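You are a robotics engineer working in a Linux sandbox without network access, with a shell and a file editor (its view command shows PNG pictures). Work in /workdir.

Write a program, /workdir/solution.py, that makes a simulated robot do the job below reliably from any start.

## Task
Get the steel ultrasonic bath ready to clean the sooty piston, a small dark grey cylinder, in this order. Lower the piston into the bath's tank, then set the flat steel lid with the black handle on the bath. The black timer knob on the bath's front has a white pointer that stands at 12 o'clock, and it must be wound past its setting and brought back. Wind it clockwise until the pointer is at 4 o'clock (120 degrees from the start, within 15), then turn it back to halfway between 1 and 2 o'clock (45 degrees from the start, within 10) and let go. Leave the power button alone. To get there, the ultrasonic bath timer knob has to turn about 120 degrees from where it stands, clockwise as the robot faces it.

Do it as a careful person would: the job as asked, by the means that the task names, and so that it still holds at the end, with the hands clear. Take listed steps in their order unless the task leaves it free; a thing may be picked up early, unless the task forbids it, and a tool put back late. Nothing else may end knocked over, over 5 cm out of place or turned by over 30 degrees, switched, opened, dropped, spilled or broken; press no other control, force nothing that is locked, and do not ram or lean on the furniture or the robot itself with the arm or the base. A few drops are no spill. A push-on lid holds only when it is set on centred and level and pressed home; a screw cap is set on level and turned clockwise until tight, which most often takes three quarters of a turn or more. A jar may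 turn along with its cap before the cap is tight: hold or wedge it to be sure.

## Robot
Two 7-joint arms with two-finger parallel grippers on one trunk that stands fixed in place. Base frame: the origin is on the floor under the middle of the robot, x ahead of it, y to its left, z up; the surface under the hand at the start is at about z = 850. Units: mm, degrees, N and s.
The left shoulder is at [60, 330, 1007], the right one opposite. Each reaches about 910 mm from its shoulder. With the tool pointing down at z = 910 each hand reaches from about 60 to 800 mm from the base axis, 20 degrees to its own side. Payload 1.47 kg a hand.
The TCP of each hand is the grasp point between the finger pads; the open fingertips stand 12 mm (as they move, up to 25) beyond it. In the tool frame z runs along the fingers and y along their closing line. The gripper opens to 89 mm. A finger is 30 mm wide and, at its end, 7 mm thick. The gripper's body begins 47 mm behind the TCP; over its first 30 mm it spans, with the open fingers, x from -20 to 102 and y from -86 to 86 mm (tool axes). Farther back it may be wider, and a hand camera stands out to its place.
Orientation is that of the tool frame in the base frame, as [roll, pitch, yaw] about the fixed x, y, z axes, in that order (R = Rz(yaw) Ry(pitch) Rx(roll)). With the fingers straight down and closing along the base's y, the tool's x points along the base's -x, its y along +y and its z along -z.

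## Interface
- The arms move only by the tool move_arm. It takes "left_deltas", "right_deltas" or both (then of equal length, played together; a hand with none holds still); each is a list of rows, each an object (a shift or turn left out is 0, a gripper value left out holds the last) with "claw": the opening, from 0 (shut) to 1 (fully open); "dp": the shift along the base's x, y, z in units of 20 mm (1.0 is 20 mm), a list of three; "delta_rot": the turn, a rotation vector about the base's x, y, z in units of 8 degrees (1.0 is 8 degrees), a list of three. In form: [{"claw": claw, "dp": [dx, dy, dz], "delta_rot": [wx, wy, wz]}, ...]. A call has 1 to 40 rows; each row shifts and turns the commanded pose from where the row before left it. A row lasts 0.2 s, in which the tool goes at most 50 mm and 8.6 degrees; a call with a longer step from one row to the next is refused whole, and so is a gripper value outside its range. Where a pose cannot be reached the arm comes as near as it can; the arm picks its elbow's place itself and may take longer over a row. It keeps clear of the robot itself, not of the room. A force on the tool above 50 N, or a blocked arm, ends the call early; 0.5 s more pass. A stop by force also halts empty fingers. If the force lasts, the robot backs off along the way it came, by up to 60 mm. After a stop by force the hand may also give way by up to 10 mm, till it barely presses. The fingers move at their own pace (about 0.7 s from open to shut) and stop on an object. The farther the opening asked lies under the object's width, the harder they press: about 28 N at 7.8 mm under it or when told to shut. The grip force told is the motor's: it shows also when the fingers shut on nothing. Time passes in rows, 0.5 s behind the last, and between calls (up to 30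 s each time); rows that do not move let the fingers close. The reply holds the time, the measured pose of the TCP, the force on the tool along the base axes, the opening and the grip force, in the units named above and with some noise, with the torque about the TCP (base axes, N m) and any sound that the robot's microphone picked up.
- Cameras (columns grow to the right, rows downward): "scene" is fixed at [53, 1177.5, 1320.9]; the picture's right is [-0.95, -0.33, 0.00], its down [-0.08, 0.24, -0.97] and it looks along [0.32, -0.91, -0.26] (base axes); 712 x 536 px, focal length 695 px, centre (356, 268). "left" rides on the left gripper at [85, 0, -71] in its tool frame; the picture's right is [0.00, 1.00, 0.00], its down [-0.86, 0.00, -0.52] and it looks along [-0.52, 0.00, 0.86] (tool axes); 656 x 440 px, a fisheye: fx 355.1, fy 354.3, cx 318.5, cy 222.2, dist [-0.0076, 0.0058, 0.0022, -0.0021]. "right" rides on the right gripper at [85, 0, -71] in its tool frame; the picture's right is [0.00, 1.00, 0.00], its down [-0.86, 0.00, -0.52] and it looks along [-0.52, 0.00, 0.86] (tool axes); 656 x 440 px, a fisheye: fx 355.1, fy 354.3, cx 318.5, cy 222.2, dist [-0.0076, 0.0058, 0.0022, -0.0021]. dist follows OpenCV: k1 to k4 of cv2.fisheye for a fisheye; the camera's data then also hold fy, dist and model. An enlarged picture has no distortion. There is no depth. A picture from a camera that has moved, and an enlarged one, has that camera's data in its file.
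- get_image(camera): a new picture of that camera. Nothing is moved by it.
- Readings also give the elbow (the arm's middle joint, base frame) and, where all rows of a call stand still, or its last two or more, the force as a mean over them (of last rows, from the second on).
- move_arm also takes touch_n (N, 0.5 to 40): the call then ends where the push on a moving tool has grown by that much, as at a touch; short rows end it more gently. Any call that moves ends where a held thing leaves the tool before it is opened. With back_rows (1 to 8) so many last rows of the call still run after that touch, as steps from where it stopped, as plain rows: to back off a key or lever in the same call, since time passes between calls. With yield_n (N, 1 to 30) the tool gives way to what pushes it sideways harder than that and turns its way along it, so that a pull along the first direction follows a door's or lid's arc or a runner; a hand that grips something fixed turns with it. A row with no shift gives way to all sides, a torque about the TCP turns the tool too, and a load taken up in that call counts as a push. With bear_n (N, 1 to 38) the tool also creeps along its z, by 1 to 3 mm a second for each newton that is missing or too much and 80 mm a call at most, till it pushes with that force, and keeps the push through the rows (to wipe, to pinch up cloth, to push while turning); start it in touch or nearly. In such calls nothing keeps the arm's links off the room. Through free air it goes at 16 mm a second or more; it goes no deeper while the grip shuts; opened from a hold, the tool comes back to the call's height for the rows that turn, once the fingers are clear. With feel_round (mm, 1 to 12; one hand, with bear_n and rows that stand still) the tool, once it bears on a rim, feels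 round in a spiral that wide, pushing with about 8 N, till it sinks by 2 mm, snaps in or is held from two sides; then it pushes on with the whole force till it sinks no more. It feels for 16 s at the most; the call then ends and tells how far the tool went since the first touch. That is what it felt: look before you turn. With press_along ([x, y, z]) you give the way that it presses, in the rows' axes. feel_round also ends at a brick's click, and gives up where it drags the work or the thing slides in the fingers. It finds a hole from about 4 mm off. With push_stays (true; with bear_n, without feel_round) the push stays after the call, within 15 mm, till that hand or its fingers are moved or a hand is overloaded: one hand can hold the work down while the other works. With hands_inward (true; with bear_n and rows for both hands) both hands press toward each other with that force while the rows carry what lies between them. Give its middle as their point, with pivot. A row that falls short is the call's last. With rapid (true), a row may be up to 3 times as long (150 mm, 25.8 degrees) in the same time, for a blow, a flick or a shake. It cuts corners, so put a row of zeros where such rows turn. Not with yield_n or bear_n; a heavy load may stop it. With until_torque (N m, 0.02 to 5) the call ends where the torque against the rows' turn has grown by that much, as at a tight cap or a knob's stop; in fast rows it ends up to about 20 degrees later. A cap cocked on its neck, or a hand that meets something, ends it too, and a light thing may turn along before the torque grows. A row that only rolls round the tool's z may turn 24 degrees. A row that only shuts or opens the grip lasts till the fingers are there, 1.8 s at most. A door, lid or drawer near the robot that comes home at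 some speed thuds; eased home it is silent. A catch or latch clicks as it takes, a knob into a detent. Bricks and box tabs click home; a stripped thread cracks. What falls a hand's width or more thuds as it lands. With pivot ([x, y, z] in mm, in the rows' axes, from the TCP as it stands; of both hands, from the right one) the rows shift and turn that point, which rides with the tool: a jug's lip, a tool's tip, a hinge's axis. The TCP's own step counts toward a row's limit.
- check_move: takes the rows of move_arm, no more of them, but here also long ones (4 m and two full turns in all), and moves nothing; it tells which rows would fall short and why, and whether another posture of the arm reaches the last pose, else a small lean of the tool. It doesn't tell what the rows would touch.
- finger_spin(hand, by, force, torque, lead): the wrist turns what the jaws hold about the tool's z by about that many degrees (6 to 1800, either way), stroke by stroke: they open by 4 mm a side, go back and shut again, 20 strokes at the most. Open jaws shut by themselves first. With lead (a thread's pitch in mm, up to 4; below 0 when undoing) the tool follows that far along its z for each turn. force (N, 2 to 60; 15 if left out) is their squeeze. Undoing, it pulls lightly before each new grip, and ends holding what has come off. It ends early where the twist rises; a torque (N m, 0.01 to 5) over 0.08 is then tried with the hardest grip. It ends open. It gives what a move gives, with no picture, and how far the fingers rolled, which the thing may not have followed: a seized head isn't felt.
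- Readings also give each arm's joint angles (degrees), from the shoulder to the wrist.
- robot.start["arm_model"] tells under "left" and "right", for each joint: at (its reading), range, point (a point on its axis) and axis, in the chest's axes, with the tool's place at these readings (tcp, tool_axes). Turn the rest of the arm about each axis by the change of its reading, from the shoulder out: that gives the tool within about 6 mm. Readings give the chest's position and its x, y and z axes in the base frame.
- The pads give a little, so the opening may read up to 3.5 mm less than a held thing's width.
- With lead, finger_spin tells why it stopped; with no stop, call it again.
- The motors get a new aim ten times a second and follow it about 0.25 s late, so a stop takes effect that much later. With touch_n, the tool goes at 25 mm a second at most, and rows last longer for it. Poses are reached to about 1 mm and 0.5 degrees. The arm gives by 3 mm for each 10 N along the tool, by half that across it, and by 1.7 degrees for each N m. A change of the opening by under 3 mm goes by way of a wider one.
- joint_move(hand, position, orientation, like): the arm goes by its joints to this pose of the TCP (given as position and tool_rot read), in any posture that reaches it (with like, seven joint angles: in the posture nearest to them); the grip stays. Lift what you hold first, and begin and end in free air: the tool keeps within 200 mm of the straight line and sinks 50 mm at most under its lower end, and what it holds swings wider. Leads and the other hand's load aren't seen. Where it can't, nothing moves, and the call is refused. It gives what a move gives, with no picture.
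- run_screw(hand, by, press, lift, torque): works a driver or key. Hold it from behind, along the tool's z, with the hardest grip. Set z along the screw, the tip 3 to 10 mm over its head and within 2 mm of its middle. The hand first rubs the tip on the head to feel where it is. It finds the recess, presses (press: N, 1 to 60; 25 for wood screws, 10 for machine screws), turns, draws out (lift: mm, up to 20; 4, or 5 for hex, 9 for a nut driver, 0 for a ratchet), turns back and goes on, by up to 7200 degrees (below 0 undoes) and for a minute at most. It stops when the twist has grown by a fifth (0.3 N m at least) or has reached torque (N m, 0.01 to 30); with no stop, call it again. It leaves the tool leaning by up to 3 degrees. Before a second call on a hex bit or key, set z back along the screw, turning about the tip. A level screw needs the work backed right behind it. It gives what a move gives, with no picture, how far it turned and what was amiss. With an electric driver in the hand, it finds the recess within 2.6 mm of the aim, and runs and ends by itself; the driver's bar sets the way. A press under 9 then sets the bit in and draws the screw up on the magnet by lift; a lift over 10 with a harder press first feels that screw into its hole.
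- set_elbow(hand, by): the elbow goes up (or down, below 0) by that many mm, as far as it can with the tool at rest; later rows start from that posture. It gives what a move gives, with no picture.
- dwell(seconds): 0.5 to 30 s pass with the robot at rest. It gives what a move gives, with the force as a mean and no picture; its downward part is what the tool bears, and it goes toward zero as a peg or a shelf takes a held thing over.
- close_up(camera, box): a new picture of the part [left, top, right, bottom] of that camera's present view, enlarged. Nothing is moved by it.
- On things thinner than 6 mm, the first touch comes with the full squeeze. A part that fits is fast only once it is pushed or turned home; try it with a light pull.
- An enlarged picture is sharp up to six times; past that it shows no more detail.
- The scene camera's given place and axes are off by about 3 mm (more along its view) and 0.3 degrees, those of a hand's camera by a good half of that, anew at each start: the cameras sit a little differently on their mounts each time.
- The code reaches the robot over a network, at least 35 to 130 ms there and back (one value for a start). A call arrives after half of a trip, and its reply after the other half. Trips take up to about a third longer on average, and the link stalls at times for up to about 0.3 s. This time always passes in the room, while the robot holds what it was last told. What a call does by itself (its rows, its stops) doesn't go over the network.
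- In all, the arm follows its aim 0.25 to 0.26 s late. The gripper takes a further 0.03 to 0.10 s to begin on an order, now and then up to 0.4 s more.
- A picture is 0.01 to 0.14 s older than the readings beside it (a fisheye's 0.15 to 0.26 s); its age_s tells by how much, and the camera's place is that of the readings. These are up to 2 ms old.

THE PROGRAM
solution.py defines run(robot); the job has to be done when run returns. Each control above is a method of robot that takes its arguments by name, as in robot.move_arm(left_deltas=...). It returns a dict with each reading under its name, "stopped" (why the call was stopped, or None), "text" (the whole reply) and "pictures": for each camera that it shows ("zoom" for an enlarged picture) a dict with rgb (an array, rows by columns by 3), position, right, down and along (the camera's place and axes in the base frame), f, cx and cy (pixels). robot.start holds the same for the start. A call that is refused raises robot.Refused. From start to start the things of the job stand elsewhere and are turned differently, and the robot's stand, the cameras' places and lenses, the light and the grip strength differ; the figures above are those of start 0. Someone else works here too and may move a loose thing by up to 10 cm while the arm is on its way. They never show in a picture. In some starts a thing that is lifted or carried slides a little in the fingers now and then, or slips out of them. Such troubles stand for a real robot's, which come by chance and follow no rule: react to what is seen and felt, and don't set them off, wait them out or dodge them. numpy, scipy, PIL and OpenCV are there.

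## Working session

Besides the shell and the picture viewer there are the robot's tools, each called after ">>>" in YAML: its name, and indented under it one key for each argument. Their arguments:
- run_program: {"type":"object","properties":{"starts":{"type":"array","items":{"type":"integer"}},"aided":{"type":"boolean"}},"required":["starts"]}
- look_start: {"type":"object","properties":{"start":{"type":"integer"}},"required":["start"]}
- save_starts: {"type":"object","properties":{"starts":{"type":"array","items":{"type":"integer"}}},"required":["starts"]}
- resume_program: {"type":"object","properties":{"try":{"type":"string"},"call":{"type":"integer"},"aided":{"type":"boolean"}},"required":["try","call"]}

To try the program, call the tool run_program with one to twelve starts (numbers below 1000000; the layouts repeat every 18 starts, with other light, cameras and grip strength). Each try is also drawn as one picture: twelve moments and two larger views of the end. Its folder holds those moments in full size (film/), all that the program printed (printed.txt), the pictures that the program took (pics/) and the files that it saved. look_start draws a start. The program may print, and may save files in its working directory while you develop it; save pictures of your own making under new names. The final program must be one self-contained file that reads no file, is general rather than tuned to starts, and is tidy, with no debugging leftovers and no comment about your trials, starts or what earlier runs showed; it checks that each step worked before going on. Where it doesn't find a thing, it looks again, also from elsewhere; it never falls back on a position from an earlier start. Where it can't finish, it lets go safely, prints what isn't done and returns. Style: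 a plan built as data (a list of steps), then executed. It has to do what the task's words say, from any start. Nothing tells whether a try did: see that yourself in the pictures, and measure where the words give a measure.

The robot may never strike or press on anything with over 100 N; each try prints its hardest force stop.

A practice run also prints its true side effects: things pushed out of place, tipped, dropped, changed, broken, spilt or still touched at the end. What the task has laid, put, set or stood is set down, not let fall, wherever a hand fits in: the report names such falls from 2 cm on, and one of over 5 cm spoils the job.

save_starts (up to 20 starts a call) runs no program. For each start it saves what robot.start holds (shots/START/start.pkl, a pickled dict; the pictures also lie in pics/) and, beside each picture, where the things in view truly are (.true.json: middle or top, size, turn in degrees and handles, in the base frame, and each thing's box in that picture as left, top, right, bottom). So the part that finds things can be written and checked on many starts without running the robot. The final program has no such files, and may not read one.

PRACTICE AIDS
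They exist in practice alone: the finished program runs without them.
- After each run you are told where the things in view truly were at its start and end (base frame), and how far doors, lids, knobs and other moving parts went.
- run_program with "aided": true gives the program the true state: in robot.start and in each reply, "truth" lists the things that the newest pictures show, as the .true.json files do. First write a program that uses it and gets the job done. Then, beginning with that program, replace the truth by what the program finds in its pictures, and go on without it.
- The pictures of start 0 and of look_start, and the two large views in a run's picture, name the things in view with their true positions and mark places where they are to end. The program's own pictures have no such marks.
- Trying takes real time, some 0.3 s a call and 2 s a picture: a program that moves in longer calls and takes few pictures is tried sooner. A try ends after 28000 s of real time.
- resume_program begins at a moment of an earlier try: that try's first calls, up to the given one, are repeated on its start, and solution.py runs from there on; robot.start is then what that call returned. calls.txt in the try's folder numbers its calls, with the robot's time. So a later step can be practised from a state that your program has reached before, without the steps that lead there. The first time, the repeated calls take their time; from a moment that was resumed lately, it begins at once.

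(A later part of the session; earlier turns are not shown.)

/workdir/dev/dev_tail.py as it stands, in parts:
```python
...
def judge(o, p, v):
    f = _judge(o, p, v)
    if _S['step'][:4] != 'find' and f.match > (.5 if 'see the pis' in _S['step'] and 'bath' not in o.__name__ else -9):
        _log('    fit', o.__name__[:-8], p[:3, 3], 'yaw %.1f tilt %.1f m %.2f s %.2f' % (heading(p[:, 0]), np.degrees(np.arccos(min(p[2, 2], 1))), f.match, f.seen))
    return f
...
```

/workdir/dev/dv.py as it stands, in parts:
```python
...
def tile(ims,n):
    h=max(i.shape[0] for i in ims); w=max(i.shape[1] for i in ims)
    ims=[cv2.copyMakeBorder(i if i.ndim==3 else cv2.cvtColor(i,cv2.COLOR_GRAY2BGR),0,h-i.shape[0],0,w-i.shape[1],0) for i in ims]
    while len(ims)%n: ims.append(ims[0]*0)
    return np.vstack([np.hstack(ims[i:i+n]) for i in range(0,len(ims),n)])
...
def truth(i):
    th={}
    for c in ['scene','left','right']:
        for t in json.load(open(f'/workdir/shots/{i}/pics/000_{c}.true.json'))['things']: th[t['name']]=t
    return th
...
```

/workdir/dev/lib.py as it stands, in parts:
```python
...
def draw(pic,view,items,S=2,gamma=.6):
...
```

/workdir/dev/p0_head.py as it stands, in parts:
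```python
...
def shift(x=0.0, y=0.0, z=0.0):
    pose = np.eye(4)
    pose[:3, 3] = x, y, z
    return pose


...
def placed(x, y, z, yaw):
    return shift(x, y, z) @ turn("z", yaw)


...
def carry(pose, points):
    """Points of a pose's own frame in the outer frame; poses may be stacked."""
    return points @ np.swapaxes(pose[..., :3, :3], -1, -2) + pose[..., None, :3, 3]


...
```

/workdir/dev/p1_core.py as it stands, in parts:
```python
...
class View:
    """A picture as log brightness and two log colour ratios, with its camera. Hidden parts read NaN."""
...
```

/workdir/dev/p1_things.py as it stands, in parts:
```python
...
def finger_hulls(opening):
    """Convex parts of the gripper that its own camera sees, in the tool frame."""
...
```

>>> run_program:
  starts: [0,4,10]
  aided: true

```text
start 0: the program ran to its end; ended at 498 s after 216 calls; force stops 0; side effects: none; picture: runs/008_start0/film.png
truly, at the start (base frame, mm): sooty piston middle [229.0, 7.0, 873.0], turned 47.0 degrees; bath lid middle [325.0, 492.0, 866.0], turned -105.0 degrees; ultrasonic bath middle [650.0, 160.0, 940.0], turned -90.0 degrees; ultrasonic bath timer knob middle [553.0, 126.0, 882.0], turned to 0.0 degrees (shut 0.0, open 270.0); degreaser bottle trigger middle [640.0, 9.0, 1030.0], turned to -0.0 degrees (shut 0.0, open 20.0); new spark plug middle [510.0, -30.0, 894.0], turned -90.0 degrees; brass jet block middle [350.0, -180.0, 858.0], turned -90.0 degrees; spark plug stand middle [510.0, -30.0, 861.0], turned -90.0 degrees; new air filter middle [500.0, -200.0, 877.0], turned -86.0 degrees; ultrasonic bath power button middle [559.0, 65.0, 876.0], slid to -0.0 (shut 0.0, open 2.0); degreaser bottle middle [650.0, -20.0, 962.0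], turned -70.0 degrees
truly, at the end (base frame, mm): bath lid middle [652.0, 150.0, 1046.0], turned -90.0 degrees; ultrasonic bath middle [650.0, 160.0, 940.0], turned -90.0 degrees; ultrasonic bath timer knob middle [553.0, 126.0, 882.0], turned to 0.0 degrees (shut 0.0, open 270.0); degreaser bottle trigger middle [640.0, 9.0, 1030.0], turned to -0.0 degrees (shut 0.0, open 20.0); ultrasonic bath power button middle [559.0, 65.0, 876.0], slid to -0.0 (shut 0.0, open 2.0); new spark plug middle [510.0, -30.0, 894.0], turned -90.0 degrees; spare sprocket middle [350.0, -650.0, 852.0], turned -90.0 degrees; sponge middle [350.0, -500.0, 866.0]; spark plug stand middle [510.0, -30.0, 861.0], turned -90.0 degrees; degreaser bottle middle [650.0, -20.0, 962.0], turned -70.0 degrees; spindle nut middle [648.0, 316.0, 859.0], turned 170.0 degrees; wheel spindle middle [644.0, 410.0, 859.0], turned -88.0 degrees
truly, parts that move: ultrasonic bath timer knob turns from 0 (shut) to 270 (open) degrees: 0 at the start, 0 to 0 on the way, 0 at the end; degreaser bottle trigger turns from 0 (shut) to 20 (open) degrees: -0 at the start, -0 to -0 on the way, -0 at the end; ultrasonic bath power button slides from 0 (shut) to 2 (open) mm: -0 at the start, -0 to -0 on the way, -0 at the end; bottom third small-parts cabinet drawer slides from 0 (shut) to 125 (open) mm: 0 at the start, 0 to 0 on the way, 0 at the end; bottom second small-parts cabinet drawer slides from 0 (shut) to 125 (open) mm: 0 at the start, 0 to 0 on the way, 0 at the end; bottom right small-parts cabinet drawer slides from 0 (shut) to 125 (open) mm: 0 at the start, 0 to 0 on the way, 0 at the end; kitchen scale tare button slides from 0 (shut) to 2 (open) mm: -0 at the start, -0 to -0 on the way, -0 at the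 end; vice jaw slides from 0 (shut) to 80 (open) mm: 0 at the start, 0 to 0 on the way, 0 at the end
Could not see the lid square on the bath: the left hand fell short by 64 mm and 0 degrees.
While getting clear: the left hand fell short by 19 mm and 0 degrees.
Could not see the lid square on the bath: the lid is off by 7 mm and 0 degrees.
Could not pick up the lid: the lid is no longer where it was seen.
Could not pick up the lid: neither hand has a way to it.
Could not see the lid square on the bath: the lid is not to be seen square on the bath.
Could not see the lid square on the bath: the lid is not to be seen square on the bath.
Could not pick up the lid: the lid is no longer where it was seen.
Could not see the lid square on the bath: the lid is not to be seen square on the bath.
Not done: find the lid; pick up the lid; set the lid on the bath; see the lid square on the bath; reach the timer knob; wind the knob to 4 o'clock; turn the knob back to its setting; let go of the knob.
t 497.9 None

start 4: the program ran to its end; ended at 163 s after 78 calls; force stops 0; side effects: none; picture: runs/008_start4/film.png
truly, at the start (base frame, mm): sooty piston middle [544.0, -146.0, 873.0], turned 86.0 degrees; bath lid middle [476.0, 157.0, 866.0], turned -12.0 degrees; ultrasonic bath middle [749.0, -40.0, 940.0], turned -90.0 degrees; ultrasonic bath timer knob middle [653.0, -74.0, 882.0], turned to 0.0 degrees (shut 0.0, open 270.0); brass jet block middle [450.0, -380.0, 858.0], turned -90.0 degrees; new spark plug middle [610.0, -230.0, 894.0], turned -90.0 degrees
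truly, at the end (base frame, mm): sooty piston middle [778.0, -41.0, 933.0], turned 64.0 degrees; bath top [749.0, -40.0, 910.0], turned -90.0 degrees; bath lid middle [476.0, 157.0, 866.0], turned -12.0 degrees; ultrasonic bath middle [749.0, -40.0, 940.0], turned -90.0 degrees; ultrasonic bath timer knob middle [653.0, -74.0, 882.0], turned to 0.0 degrees (shut 0.0, open 270.0); degreaser bottle trigger middle [739.0, -191.0, 1030.0], turned to -0.0 degrees (shut 0.0, open 20.0); new spark plug middle [610.0, -230.0, 894.0], turned -90.0 degrees; degreaser bottle middle [750.0, -220.0, 962.0], turned -70.0 degrees; new air filter middle [600.0, -400.0, 877.0], turned -86.0 degrees; measuring jug middle [750.0, -420.0, 922.0], turned -70.0 degrees; vice screw bar middle [265.0, 530.0, 896.0], turned to 0.0 degrees (shut 0.0, open 200.0); spark plug stand middle [610.0, -230.0, 861.0], turned -90.0 degrees; vice jaw middle [340.0, 530.0, 920.0], slid to 0.0 (shut 0.0, open 80.0); ultrasonic bath power button middle [659.0, -135.0, 876.0], slid to -0.0 (shut 0.0, open 2.0); brass jet block middle [450.0, -380.0, 858.0], turned -90.0 degrees; open grease tin middle [610.0, -540.0, 868.0], turned -90.0 degrees
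truly, parts that move: ultrasonic bath timer knob turns from 0 (shut) to 270 (open) degrees: 0 at the start, 0 to 0 on the way, 0 at the end; vice jaw slides from 0 (shut) to 80 (open) mm: 0 at the start, 0 to 0 on the way, 0 at the end; vice screw bar turns from 0 (shut) to 200 (open) degrees: 0 at the start, 0 to 0 on the way, 0 at the end; degreaser bottle trigger turns from 0 (shut) to 20 (open) degrees: -0 at the start, -0 to -0 on the way, -0 at the end; ultrasonic bath power button slides from 0 (shut) to 2 (open) mm: -0 at the start, -0 to -0 on the way, -0 at the end; kitchen scale tare button slides from 0 (shut) to 2 (open) mm: -0 at the start, -0 to -0 on the way, -0 at the end; bottom third small-parts cabinet drawer slides from 0 (shut) to 125 (open) mm: 0 at the start, 0 to 0 on the way, 0 at the end; bottom second small-parts cabinet drawer slides from 0 (shut) to 125 (open) mm: 0 at the start, 0 to 0 on the way, 0 at the end
Could not see the piston in the tank: the right hand fell short by 135 mm and 6 degrees.
Could not pick up the piston: the piston is no longer where it was seen.
Could not pick up the piston: the piston is no longer where it was seen.
Could not pick up the piston: the piston is no longer where it was seen.
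Could not pick up the piston: the piston is no longer where it was seen.
Could not pick up the piston: the piston is no longer where it was seen.
Not done: find the piston; pick up the piston; lower the piston into the tank; see the piston in the tank; find the lid; pick up the lid; set the lid on the bath; see the lid square on the bath; reach the timer knob; wind the knob to 4 o'clock; turn the knob back to its setting; let go of the knob.
t 163.0 None

start 10: the program ran to its end; ended at 121 s after 57 calls; force stops 0; side effects: none; picture: runs/008_start10/film.png
truly, at the start (base frame, mm): sooty piston middle [561.0, 161.0, 873.0], turned -23.0 degrees; bath lid middle [183.0, 607.0, 866.0], turned -20.0 degrees; ultrasonic bath middle [488.0, 714.0, 940.0], turned -45.0 degrees; ultrasonic bath timer knob middle [443.0, 622.0, 882.0], turned to 0.0 degrees (shut 0.0, open 270.0); degreaser bottle trigger middle [587.0, 600.0, 1030.0], turned to -0.0 degrees (shut 0.0, open 20.0); new spark plug middle [523.0, 481.0, 894.0], turned -45.0 degrees; ultrasonic bath power button middle [491.0, 583.0, 876.0], slid to -0.0 (shut 0.0, open 2.0); spark plug stand middle [523.0, 481.0, 861.0], turned -45.0 degrees; degreaser bottle middle [615.0, 587.0, 962.0], turned -25.0 degrees
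truly, at the end (base frame, mm): sooty piston middle [586.0, 143.0, 870.0], turned 50.0 degrees; bath lid middle [183.0, 607.0, 866.0], turned -20.0 degrees; ultrasonic bath middle [488.0, 714.0, 940.0], turned -45.0 degrees; ultrasonic bath timer knob middle [443.0, 622.0, 882.0], turned to 0.0 degrees (shut 0.0, open 270.0); degreaser bottle trigger middle [587.0, 600.0, 1030.0], turned to -0.0 degrees (shut 0.0, open 20.0); new air filter middle [636.0, 354.0, 877.0], turned -41.0 degrees; measuring jug middle [761.0, 449.0, 922.0], turned -25.0 degrees; new spark plug middle [523.0, 481.0, 894.0], turned -45.0 degrees; degreaser bottle middle [615.0, 587.0, 962.0], turned -25.0 degrees; spark plug stand middle [523.0, 481.0, 861.0], turned -45.0 degrees; brass jet block middle [516.0, 262.0, 858.0], turned -45.0 degrees; open grease tin middle [742.0, 262.0, 868.0], turned -45.0 degrees; kitchen scale tare button middle [784.0, 565.0, 869.0], slid to -0.0 (shut 0.0, open 2.0); lid middle [990.0, 509.0, 1065.0], turned -35.0 degrees; parts bin middle [912.0, 247.0, 912.0], turned -45.0 degrees; kitchen scale middle [806.0, 665.0, 859.0], turned -45.0 degrees
truly, parts that move: ultrasonic bath timer knob turns from 0 (shut) to 270 (open) degrees: 0 at the start, 0 to 0 on the way, 0 at the end; degreaser bottle trigger turns from 0 (shut) to 20 (open) degrees: -0 at the start, -0 to -0 on the way, -0 at the end; ultrasonic bath power button slides from 0 (shut) to 2 (open) mm: -0 at the start, -0 to -0 on the way, -0 at the end; kitchen scale tare button slides from 0 (shut) to 2 (open) mm: -0 at the start, -0 to -0 on the way, -0 at the end
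Could not pick up the piston: it slipped out of the left hand.
Could not pick up the piston: the piston is no longer where it was seen.
Could not pick up the piston: the piston is no longer where it was seen.
Could not pick up the piston: the piston is no longer where it was seen.
Could not pick up the piston: the piston is no longer where it was seen.
Not done: find the piston; pick up the piston; lower the piston into the tank; see the piston in the tank; find the lid; pick up the lid; set the lid on the bath; see the lid square on the bath; reach the timer knob; wind the knob to 4 o'clock; turn the knob back to its setting; let go of the knob.
t 121.0 None
```

```bash
cd /workdir/runs; awk '/# set the lid/{f=1} f' 008_start0/log.txt | head -62 | cut -c1-190; echo; awk '/# lower/{f=1} f' 008_start4/log.txt | head -42 | cut -c1-190
```

```text
# set the lid on the bath
    80.8 l move_ 33  [ 651.5  183.6 1090.7] F [ 0.8  0.2 -1.9] w 7.4 q [ -4  35  34  52 -19  97 -68]  
    84.0 l move_ 13 3 [ 652.2  158.5 1068.5] F [ 0.6  0.9 -2.2] w 7.4 q [ -3  35  34  56 -19  94 -66]  
    86.4 l move_ 12 5.0 [ 651.7  157.8 1061.4] F [-0.3  0.5 -1.2] w 7.4 q [ -3  35  34  58 -19  92 -65] stopped in row 9 (left hand): the force on the tool changed by as much as was asked; t
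    87.4 l move_ 1  [ 651.5  158.8 1061.4] F [ 0.2  0.3 -0.5] w 23.7 q [ -3  35  34  58 -19  92 -65]  
    89.0 l move_ 5  [ 651.3  157.9 1100.4] F [-0.4 -1.   0.1] w 23.7 q [  2  39  33  43 -20 102 -66]  
    90.8 l move_ 1  [ 651.3  158.  1100.3] F [ 0.5  0.2 -0.1] w 88.6 q [  2  39  33  43 -20 102 -66]  
    ok cpu 0.1 bath [650.5 159.1] -0.4 thing [326.3 492.7 850. ] 
# see the lid square on the bath
    91.8 l move_ 5  [ 650.6  152.8 1119.6] F [ 0.6 -0.1  0.7] w 88.6 q [ 10  47  28  24 -22 112 -69]  
!! the left hand fell short by 64 mm and 0 degrees
    94.4 l dwell 0  [ 650.1  152.8 1119.8] F [-0.1 -0.8  0.4] w 88.6 q [ 10  47  28  24 -22 112 -69]  
    95.2 l move_ 1  [ 650.1  152.8 1119.8] F [-0.4  0.4  0.3] w 88.6 q [ 10  47  28  24 -22 112 -69]  
    96.1 l move_ 4  [ 649.8  152.9 1120.8] F [-0.7  0.7  0. ] w 88.6 q [ 10  47  28  23 -22 112 -69]  
# find the lid
   101.2 l joint 0  [ 270.5  479.8 1229.7] F [-0.8  0.4 -0.4] w 88.6 q [-92 -40  26 100  18 116 147]  
  view 8
   111.3 l joint 0  [ 330.1  179.8 1229.8] F [-0.3  0.4  0.3] w 88.6 q [  37  -24   -5   96   -2  108 -148]  
  view 9
   120.8 l joint 0  [ 459.8   50.1 1229.8] F [-0.1  0.7  0.6] w 88.6 q [ 79  30 -82  52  34 119 162]  
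  view 10
   127.8 l joint 0  [ 360.   270.1 1149.6] F [ 0.4 -0.5  0.2] w 88.6 q [ 11 -30   0 115   0  96   0]  
   131.0 l move_ 13  [ 170.2  630.3 1150.5] F [ 0.8 -0.2 -0.5] w 88.6 q [-20 -36 -31 112 -18  99  20]  
   135.4 r joint 0  [ 460.   -50.3 1230.2] F [-0.2  0.  -1.5] w 89.0 q [  -9   31   84   52  -36  119 -161]  
  view 11
    ok cpu 11.7 bath [650.5 159.1] -0.4 thing [ 656.9  156.7 1030. ] 
# pick up the lid
   142.7 r joint 0  [ 359.8 -270.  1149.7] F [-0.7 -0.1 -0.5] w 89.0 q [ 11 -31   0 115   0  95   0]  
   145.9 r move_ 13  [ 170.1 -629.1 1149.5] F [-1.   0.4 -0.1] w 89.0 q [-21 -36 -31 112 -18  99  20]  
   149.2 l joint 0  [ 627.8  183.3 1171.3] F [-1.3  0.   0.1] w 88.3 q [ 14  14   2  69  -4  83 105]  
    check every row is in reach
    way left ('lid', 0, 90) clear 35.2 cost 0.14
   151.3 l move_ 3  [ 628.7  180.9 1172. ] F [0.7 0.5 0.6] w 88.9 q [ 15  15   2  69  -4  83 106]  
  view 12
    fit lid [ 652.4  155.2 1030. ] yaw -0.8 tilt 0.0 m 0.74 s 0.88
    fit lid [ 648.6  159.7 1035.8] yaw -0.3 tilt 1.3 m 0.93 s 0.70
    fit lid [ 648.5  162.3 1036.7] yaw -0.6 tilt 0.6 m 0.93 s 0.70
   152.8 l move_ 1  [ 628.7  181.  1172. ] F [-0.3 -0.3 -0.5] w 24.3 q [ 15  15   2  69  -4  83 106]  
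   154.2 l move_ 4  [ 635.4  160.6 1111.1] F [-0.3  0.2 -0.4] w 24.3 q [ 16  14   2  80  -6  73 109]  
   157.1 l move_ 11 5.0 [ 646.4  160.9 1072.2] F [-0.4 -0.3 -0.1] w 24.3 q [ 16  16   2  84  -6  67 109]  
  view 13
    fit lid [ 652.7  162.3 1036.7] yaw -0.9 tilt 0.6 m 0.32 s 0.38
   158.3 l move_ 1  [ 646.6  160.8 1072.6] F [0.5 0.3 1. ] w 8.2 q [ 16  16   2  84  -6  67 109]  
   159.4 l dwell 0  [ 646.6  160.8 1072.6] F [0.  0.1 0.8] w 8.2 q [ 16  16   2  84  -6  67 109]  
   160.7 l move_ 3  [ 646.2  161.1 1080.3] F [-0.4 -0.3 -2.1] w 8.2 q [ 16  16   2  83  -6  69 109]  
    ok cpu 0.9 bath [650.5 159.1] -0.4 thing [ 648.5  162.3 1036.7] 
# set the lid on the bath
   162.3 l move_ 5  [ 646.2  161.1 1080.5] F [ 0.2  0.  -1.7] w 8.2 q [ 16  16   2  83  -6  69 109]  
   163.6 l move_ 3 3 [ 647.8  157.9 1073.7] F [ 0.9  0.7 -1.3] w 8.2 q [ 16  16   2  83  -6  67 109]  
   165.1 l move_ 12 5.0 [ 648.8  158.1 1072.4] F [-1.1 -0.5 -1.6] w 8.2 q [ 16  16   2  84  -6  67 109] stopped in row 4 (left hand): the force on the tool changed by as much as was asked; t
   166.1 l move_ 1  [ 648.9  158.3 1072.5] F [-0.9 -0.5 -0.5] w 23.8 q [ 16  16   2  83  -5  67 109]  
   167.8 l move_ 5  [ 638.6  157.5 1111.7] F [-0.4 -0.1 -0.1] w 23.8 q [ 16  15   2  78  -5  73 109]  
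   169.0 l move_ 1  [ 638.6  157.5 1111.5] F [-0.3  1.  -0.5] w 88.5 q [ 16  15   2  78  -5  73 109]  
    ok cpu 0.0 bath [650.5 159.1] -0.4 thing [ 648.5  162.3 1036.7] 
# see the lid square on the bath
   170.4 l move_ 4  [ 618.4  184.2 1181. ] F [ 0.  -0.1  0.2] w 88.5 q [ 15  13   2  69  -4  84 106]  
  view 14
    fit lid [ 653.4  153.2 1030. ] yaw -0.5 tilt 0.0 m 0.87 s 1.00
    fit lid [ 646.6  152.9 1035.4] yaw -0.6 tilt 4.0 m 0.97 s 1.00
    fit lid [ 646.5  152.9 1035.1] yaw -0.5 tilt 4.5 m 0.97 s 1.00
   172.7 l move_ 7  [ 438.1  159.4 1163. ] F [-0.1  0.6 -0.8] w 88.5 q [ 19 -21   7 109  -3  79 115]  
!! the lid is off by 7 mm and 0 degrees

# lower the piston into the tank
    32.0 r move_ 11  [ 734.2  -45.1 1106.9] F [ 0.  -0.1 -0.2] w 40.1 q [ 26  39   2  48 -14  70  31]  
  view 4
    fit bath [ 752.4  -40.8 1030. ] yaw -0.2 tilt 0.0 m 0.97 s 0.69
    39.1 r move_ 32 5.0 [779.6 -40.3 969.2] F [0.7 0.  0. ] w 40.1 q [ 23  58   3  36 -12  68  27]  
    41.6 r move_ 13 3 [781.3 -40.9 962.1] F [0.1 0.1 0.1] w 40.1 q [ 23  58   2  36 -12  67  27] stopped in row 9 (right hand): the force on the tool changed by as much as was asked; the com
    42.9 r move_ 1  [781.3 -40.8 962. ] F [ 0.6  0.1 -0.5] w 54.3 q [ 23  58   2  36 -12  66  27]  
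    46.1 r move_ 13  [ 738.9  -40.2 1105.9] F [ 0.9 -0.4  0. ] w 54.3 q [ 26  41   1  45 -14  70  29]  
    47.2 r move_ 1  [ 738.9  -40.2 1106. ] F [ 0.4 -0.6 -0.2] w 89.1 q [ 26  41   1  45 -14  70  29]  
    ok cpu 0.1 bath [752.4 -40.8] -0.2 thing [ 547.8 -144.8  873.5] 
# see the piston in the tank
  view 5
    48.1 r move_ 7  [ 737.4  -40.5 1133.1] F [ 0.4 -1.2 -1.7] w 89.1 q [ 27  51   1  23 -13  82  26]  
!! the right hand fell short by 135 mm and 6 degrees
    50.6 r dwell 0  [ 736.9  -40.3 1134.8] F [ 0.1 -1.  -0.1] w 89.1 q [ 27  51   1  23 -13  82  26]  
    51.4 r move_ 1  [ 736.9  -40.4 1134.8] F [ 0.4 -0.5  0.8] w 89.1 q [ 27  51   1  23 -13  82  26]  
    52.9 r move_ 4  [ 733.   -40.6 1140.5] F [-0.2  0.3 -0.5] w 89.1 q [ 27  53   0  18 -12  85  26]  
    53.8 r move_ 1  [ 733.   -40.7 1140.6] F [-0.2  0.6 -0.8] w 89.1 q [ 27  53   0  18 -12  85  26]  
# find the piston
    57.5 r joint 0  [ 459.9  -49.9 1229.8] F [-0.5  0.1 -0.1] w 89.1 q [ 80  30 -83  52  35 118 161]  
  view 6
    ok cpu 1.3 bath [752.4 -40.8] -0.2 thing [ 615.9 -396.1  870. ] lying
# pick up the piston
    64.5 r joint 0  [ 616.2 -396.8 1139.8] F [0.2 0.1 0.7] w 89.1 q [  9  -2 -17  99   5  59 -14]  
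    check every row is in reach
    way right ('piston', 47.0, 0) clear 2.5 cost 0.75
    66.5 r move_ 7  [ 615.7 -395.4  972.2] F [-0.3  0.2 -0.4] w 89.1 q [  8   2 -16 122   9  32 -18]  
  view 7
    fit lying [ 604.6 -391.9  870. ] yaw 4.0 tilt 0.0 m 0.34 s 1.00
!! the piston is no longer where it was seen
    69.2 r dwell 0  [ 615.7 -395.4  972.5] F [-0.1 -0.8  0.5] w 89.1 q [  8   2 -16 122   9  32 -18]  
    70.0 r move_ 1  [ 615.7 -395.4  972.5] F [-0.1  1.   0.3] w 89.1 q [  8   2 -16 122   9  32 -18]  
    72.5 r move_ 10  [ 558.9 -398.7 1140.5] F [ 0.   0.3 -0.5] w 89.1 q [  7 -13 -15 110   1  59 -12]  
    73.3 r move_ 1  [ 558.8 -398.6 1140.2] F [-0.1  0.6 -0.1] w 89.1 q [  7 -13 -15 110   1  59 -12]  
# find the piston
    77.2 r joint 0  [ 269.8 -479.7 1230.4] F [-0.2 -0.4  0.5] w 89.1 q [-92 -40  26 100  19 116 147]  
  view 8
    ok cpu 1.4 bath [752.4 -40.8] -0.2 thing [ 604.6 -442.6  873.5] 
# pick up the piston
    83.2 r joint 0  [ 604.2 -443.1 1140. ] F [0.2 0.5 0.1] w 89.1 q [-16   3  12  91 -21  72  57]  
    check every row is in reach
    way right ('piston', 40.0, 1) clear 4.7 cost 0.79
```

```bash
cd /workdir/runs; head -42 008_start10/log.txt | tail -36 | cut -c1-190
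```

```text
# find the piston
    ok cpu 1.9 bath [488.9 711.7] 43.8 thing [559.8 161.  873.5] 
# pick up the piston
    10.9 r joint 0  [ 359.8 -270.1 1149.8] F [ 0.1  0.3 -0.1] w 88.6 q [ 10 -30   0 115   0  96   0]  
    14.1 r move_ 13  [ 168.4 -630.2 1149.5] F [0.1 0.1 0.7] w 88.6 q [-21 -36 -31 113 -18  98  20]  
    17.7 l joint 0  [ 560.3  160.3 1139.8] F [ 0.1  0.1 -0.3] w 89.0 q [10  0  9 92  0 74  0]  
    check every row is in reach
    way left ('piston', 40.0, 0) clear 13.6 cost 0.13
    19.8 l move_ 7  [560.5 160.1 971.8] F [ 0.3 -0.1  1.3] w 89.0 q [ 10   2   9 118   0  47   0]  
  view 2
    fit standing [562.6 162.3 873.5] yaw 0.0 tilt 0.0 m 0.92 s 1.00
    21.0 l move_ 1  [560.5 160.2 971.9] F [0.5 0.3 0. ] w 66.0 q [ 10   2   9 118   0  47   0]  
    22.2 l move_ 3  [562.6 162.1 936.1] F [ 0.1 -0.3  0.4] w 66.0 q [ 10   5   9 121  -1  41   0]  
    24.4 l move_ 8 5.0 [562.9 162.7 896.3] F [-0.1  0.4 -0.8] w 66.0 q [ 10   8   9 124  -2  35   1]  
  view 3
    fit standing [564.8 162.4 873.5] yaw 0.0 tilt 0.0 m 0.40 s 1.00
    26.3 l move_ 1  [562.8 162.7 896.5] F [-0.2 -0.6 -0.3] w 39.4 q [ 10   8   9 124  -2  35   1]  
    27.4 l dwell 0  [562.8 162.7 896.5] F [-0.4  0.2 -0.2] w 39.4 q [ 10   8   9 124  -2  35   1]  
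    29.5 l move_ 9  [ 564.3  162.8 1078. ] F [0.1 0.1 1.4] w 0.0 q [ 10   0   9 103   0  64  -1] stopped in row 8 (left hand): the held thing left the tool; the commanded pose is now the mea
!! it slipped out of the left hand
    32.1 l dwell 0  [ 564.3  163.  1073.6] F [ 0.4 -0.7 -0.3] w 0.0 q [ 10   0   9 103   0  64  -1]  
    33.3 l move_ 1  [ 564.3  163.  1073.6] F [0.4 0.1 0.3] w 51.7 q [ 10   0   9 103   0  64  -1]  
    35.1 l move_ 6  [ 551.5  167.6 1135. ] F [ 0.9 -0.5  0.2] w 51.7 q [ 9 -2  9 95  1 74 -1]  
    36.1 l move_ 1  [ 551.5  167.7 1134.9] F [-0.4  0.3  0.5] w 88.9 q [ 9 -2  9 95  1 74 -1]  
# find the piston
    40.1 l joint 0  [ 459.7   49.3 1229.8] F [ 0.   0.1 -0.3] w 88.9 q [ 79  31 -84  52  36 119 161]  
  view 4
    ok cpu 1.5 bath [488.9 711.7] 43.8 thing [683. 347. 870.] lying
# pick up the piston
    48.0 l joint 0  [ 682.9  346.4 1139.4] F [-0.6  0.4  0.4] w 88.9 q [ -3  26  -2  57  10  87 -41]  
    check every row is in reach
    way left ('piston', 40.0, 0) clear 8.8 cost 0.67
    50.1 l move_ 7  [683.3 347.3 965.4] F [-0.7  0.4  0.5] w 88.9 q [ -3  23  -2  90  11  58 -46]  
  view 5
    fit lying [670.3 341.1 870. ] yaw 78.3 tilt 0.0 m 0.32 s 1.00
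!! the piston is no longer where it was seen
```

```bash
cd /workdir/dev; cat >> lib.py <<'E'
import glob
def V(run,k):
    d=pickle.load(open(f'/workdir/runs/{run}/v{k:02d}.pkl','rb')); P=d['pose']
    v=View(d['pic'],P[:3,:3]@d['err'],[carry(P,h) for h in (*finger_hulls(d['opening']),*d['held'])]); v.__dict__.update(d); v.tool=P
    return v
def tp(v,name):
    t=v.truth.get(name)
    if t is None: return None
    if name=='sooty piston': return shift(*t['centre'])
    if name=='bath lid': return placed(*t['centre'][:2],t['foot_top_z'][0],t['yaw']+90)
    return placed(*t['centre'][:2],1030,t['yaw']+90)
E
cat > t9.py <<'E'
from lib import *
ims=[]
for run,k in [('008_start10',3),('008_start10',4),('008_start10',6),('008_start4',6),('008_start0',8),('008_start0',9),('008_start0',10),('008_start0',12),('008_start0',14)]:
    v=V(run,k); it=[]
    if run=='008_start0':
        q=tp(v,'bath lid'); 
        if q is not None: it=[(lid_outline,q,(0,0,255))]; print(k,q[:3,3],judge(lid_outline,q,[v])[1:])
    else: print(k,v.truth.get('sooty piston'))
    ims.append(draw(v.pic,v,it,1))
cv2.imwrite('/workdir/pics/m2.png',tile(ims,3))
E
python t9.py
```

```text
3 {'name': 'sooty piston', 'centre': [561.0, 161.0, 873.0], 'size': [40.0, 40.0, 47.0], 'yaw': -23.0, 'tilt': 0, 'foot_top_z': [850.0, 897.0]}
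4 {'name': 'sooty piston', 'centre': [586.0, 143.0, 870.0], 'size': [40.0, 40.0, 47.0], 'yaw': 50.0, 'tilt': 90, 'foot_top_z': [849.0, 892.0]}
6 {'name': 'sooty piston', 'centre': [586.0, 143.0, 870.0], 'size': [40.0, 40.0, 47.0], 'yaw': 50.0, 'tilt': 90, 'foot_top_z': [849.0, 892.0]}
6 {'name': 'sooty piston', 'centre': [778.0, -41.0, 933.0], 'size': [40.0, 40.0, 47.0], 'yaw': 64.0, 'tilt': 0, 'foot_top_z': [910.0, 957.0]}
8 [ 652.  156. 1030.] (np.float64(0.6339563843899204), np.float64(0.475))
9 [ 652.  156. 1030.] (np.float64(0.7568204683916909), np.float64(0.5))
10 [ 652.  156. 1030.] (np.float64(0.665834618466241), np.float64(0.85))
12 [ 652.  156. 1030.] (np.float64(0.5182657155419598), np.float64(0.85))
14 [ 653.  153. 1030.] (np.float64(0.8221993691154887), np.float64(1.0))
```

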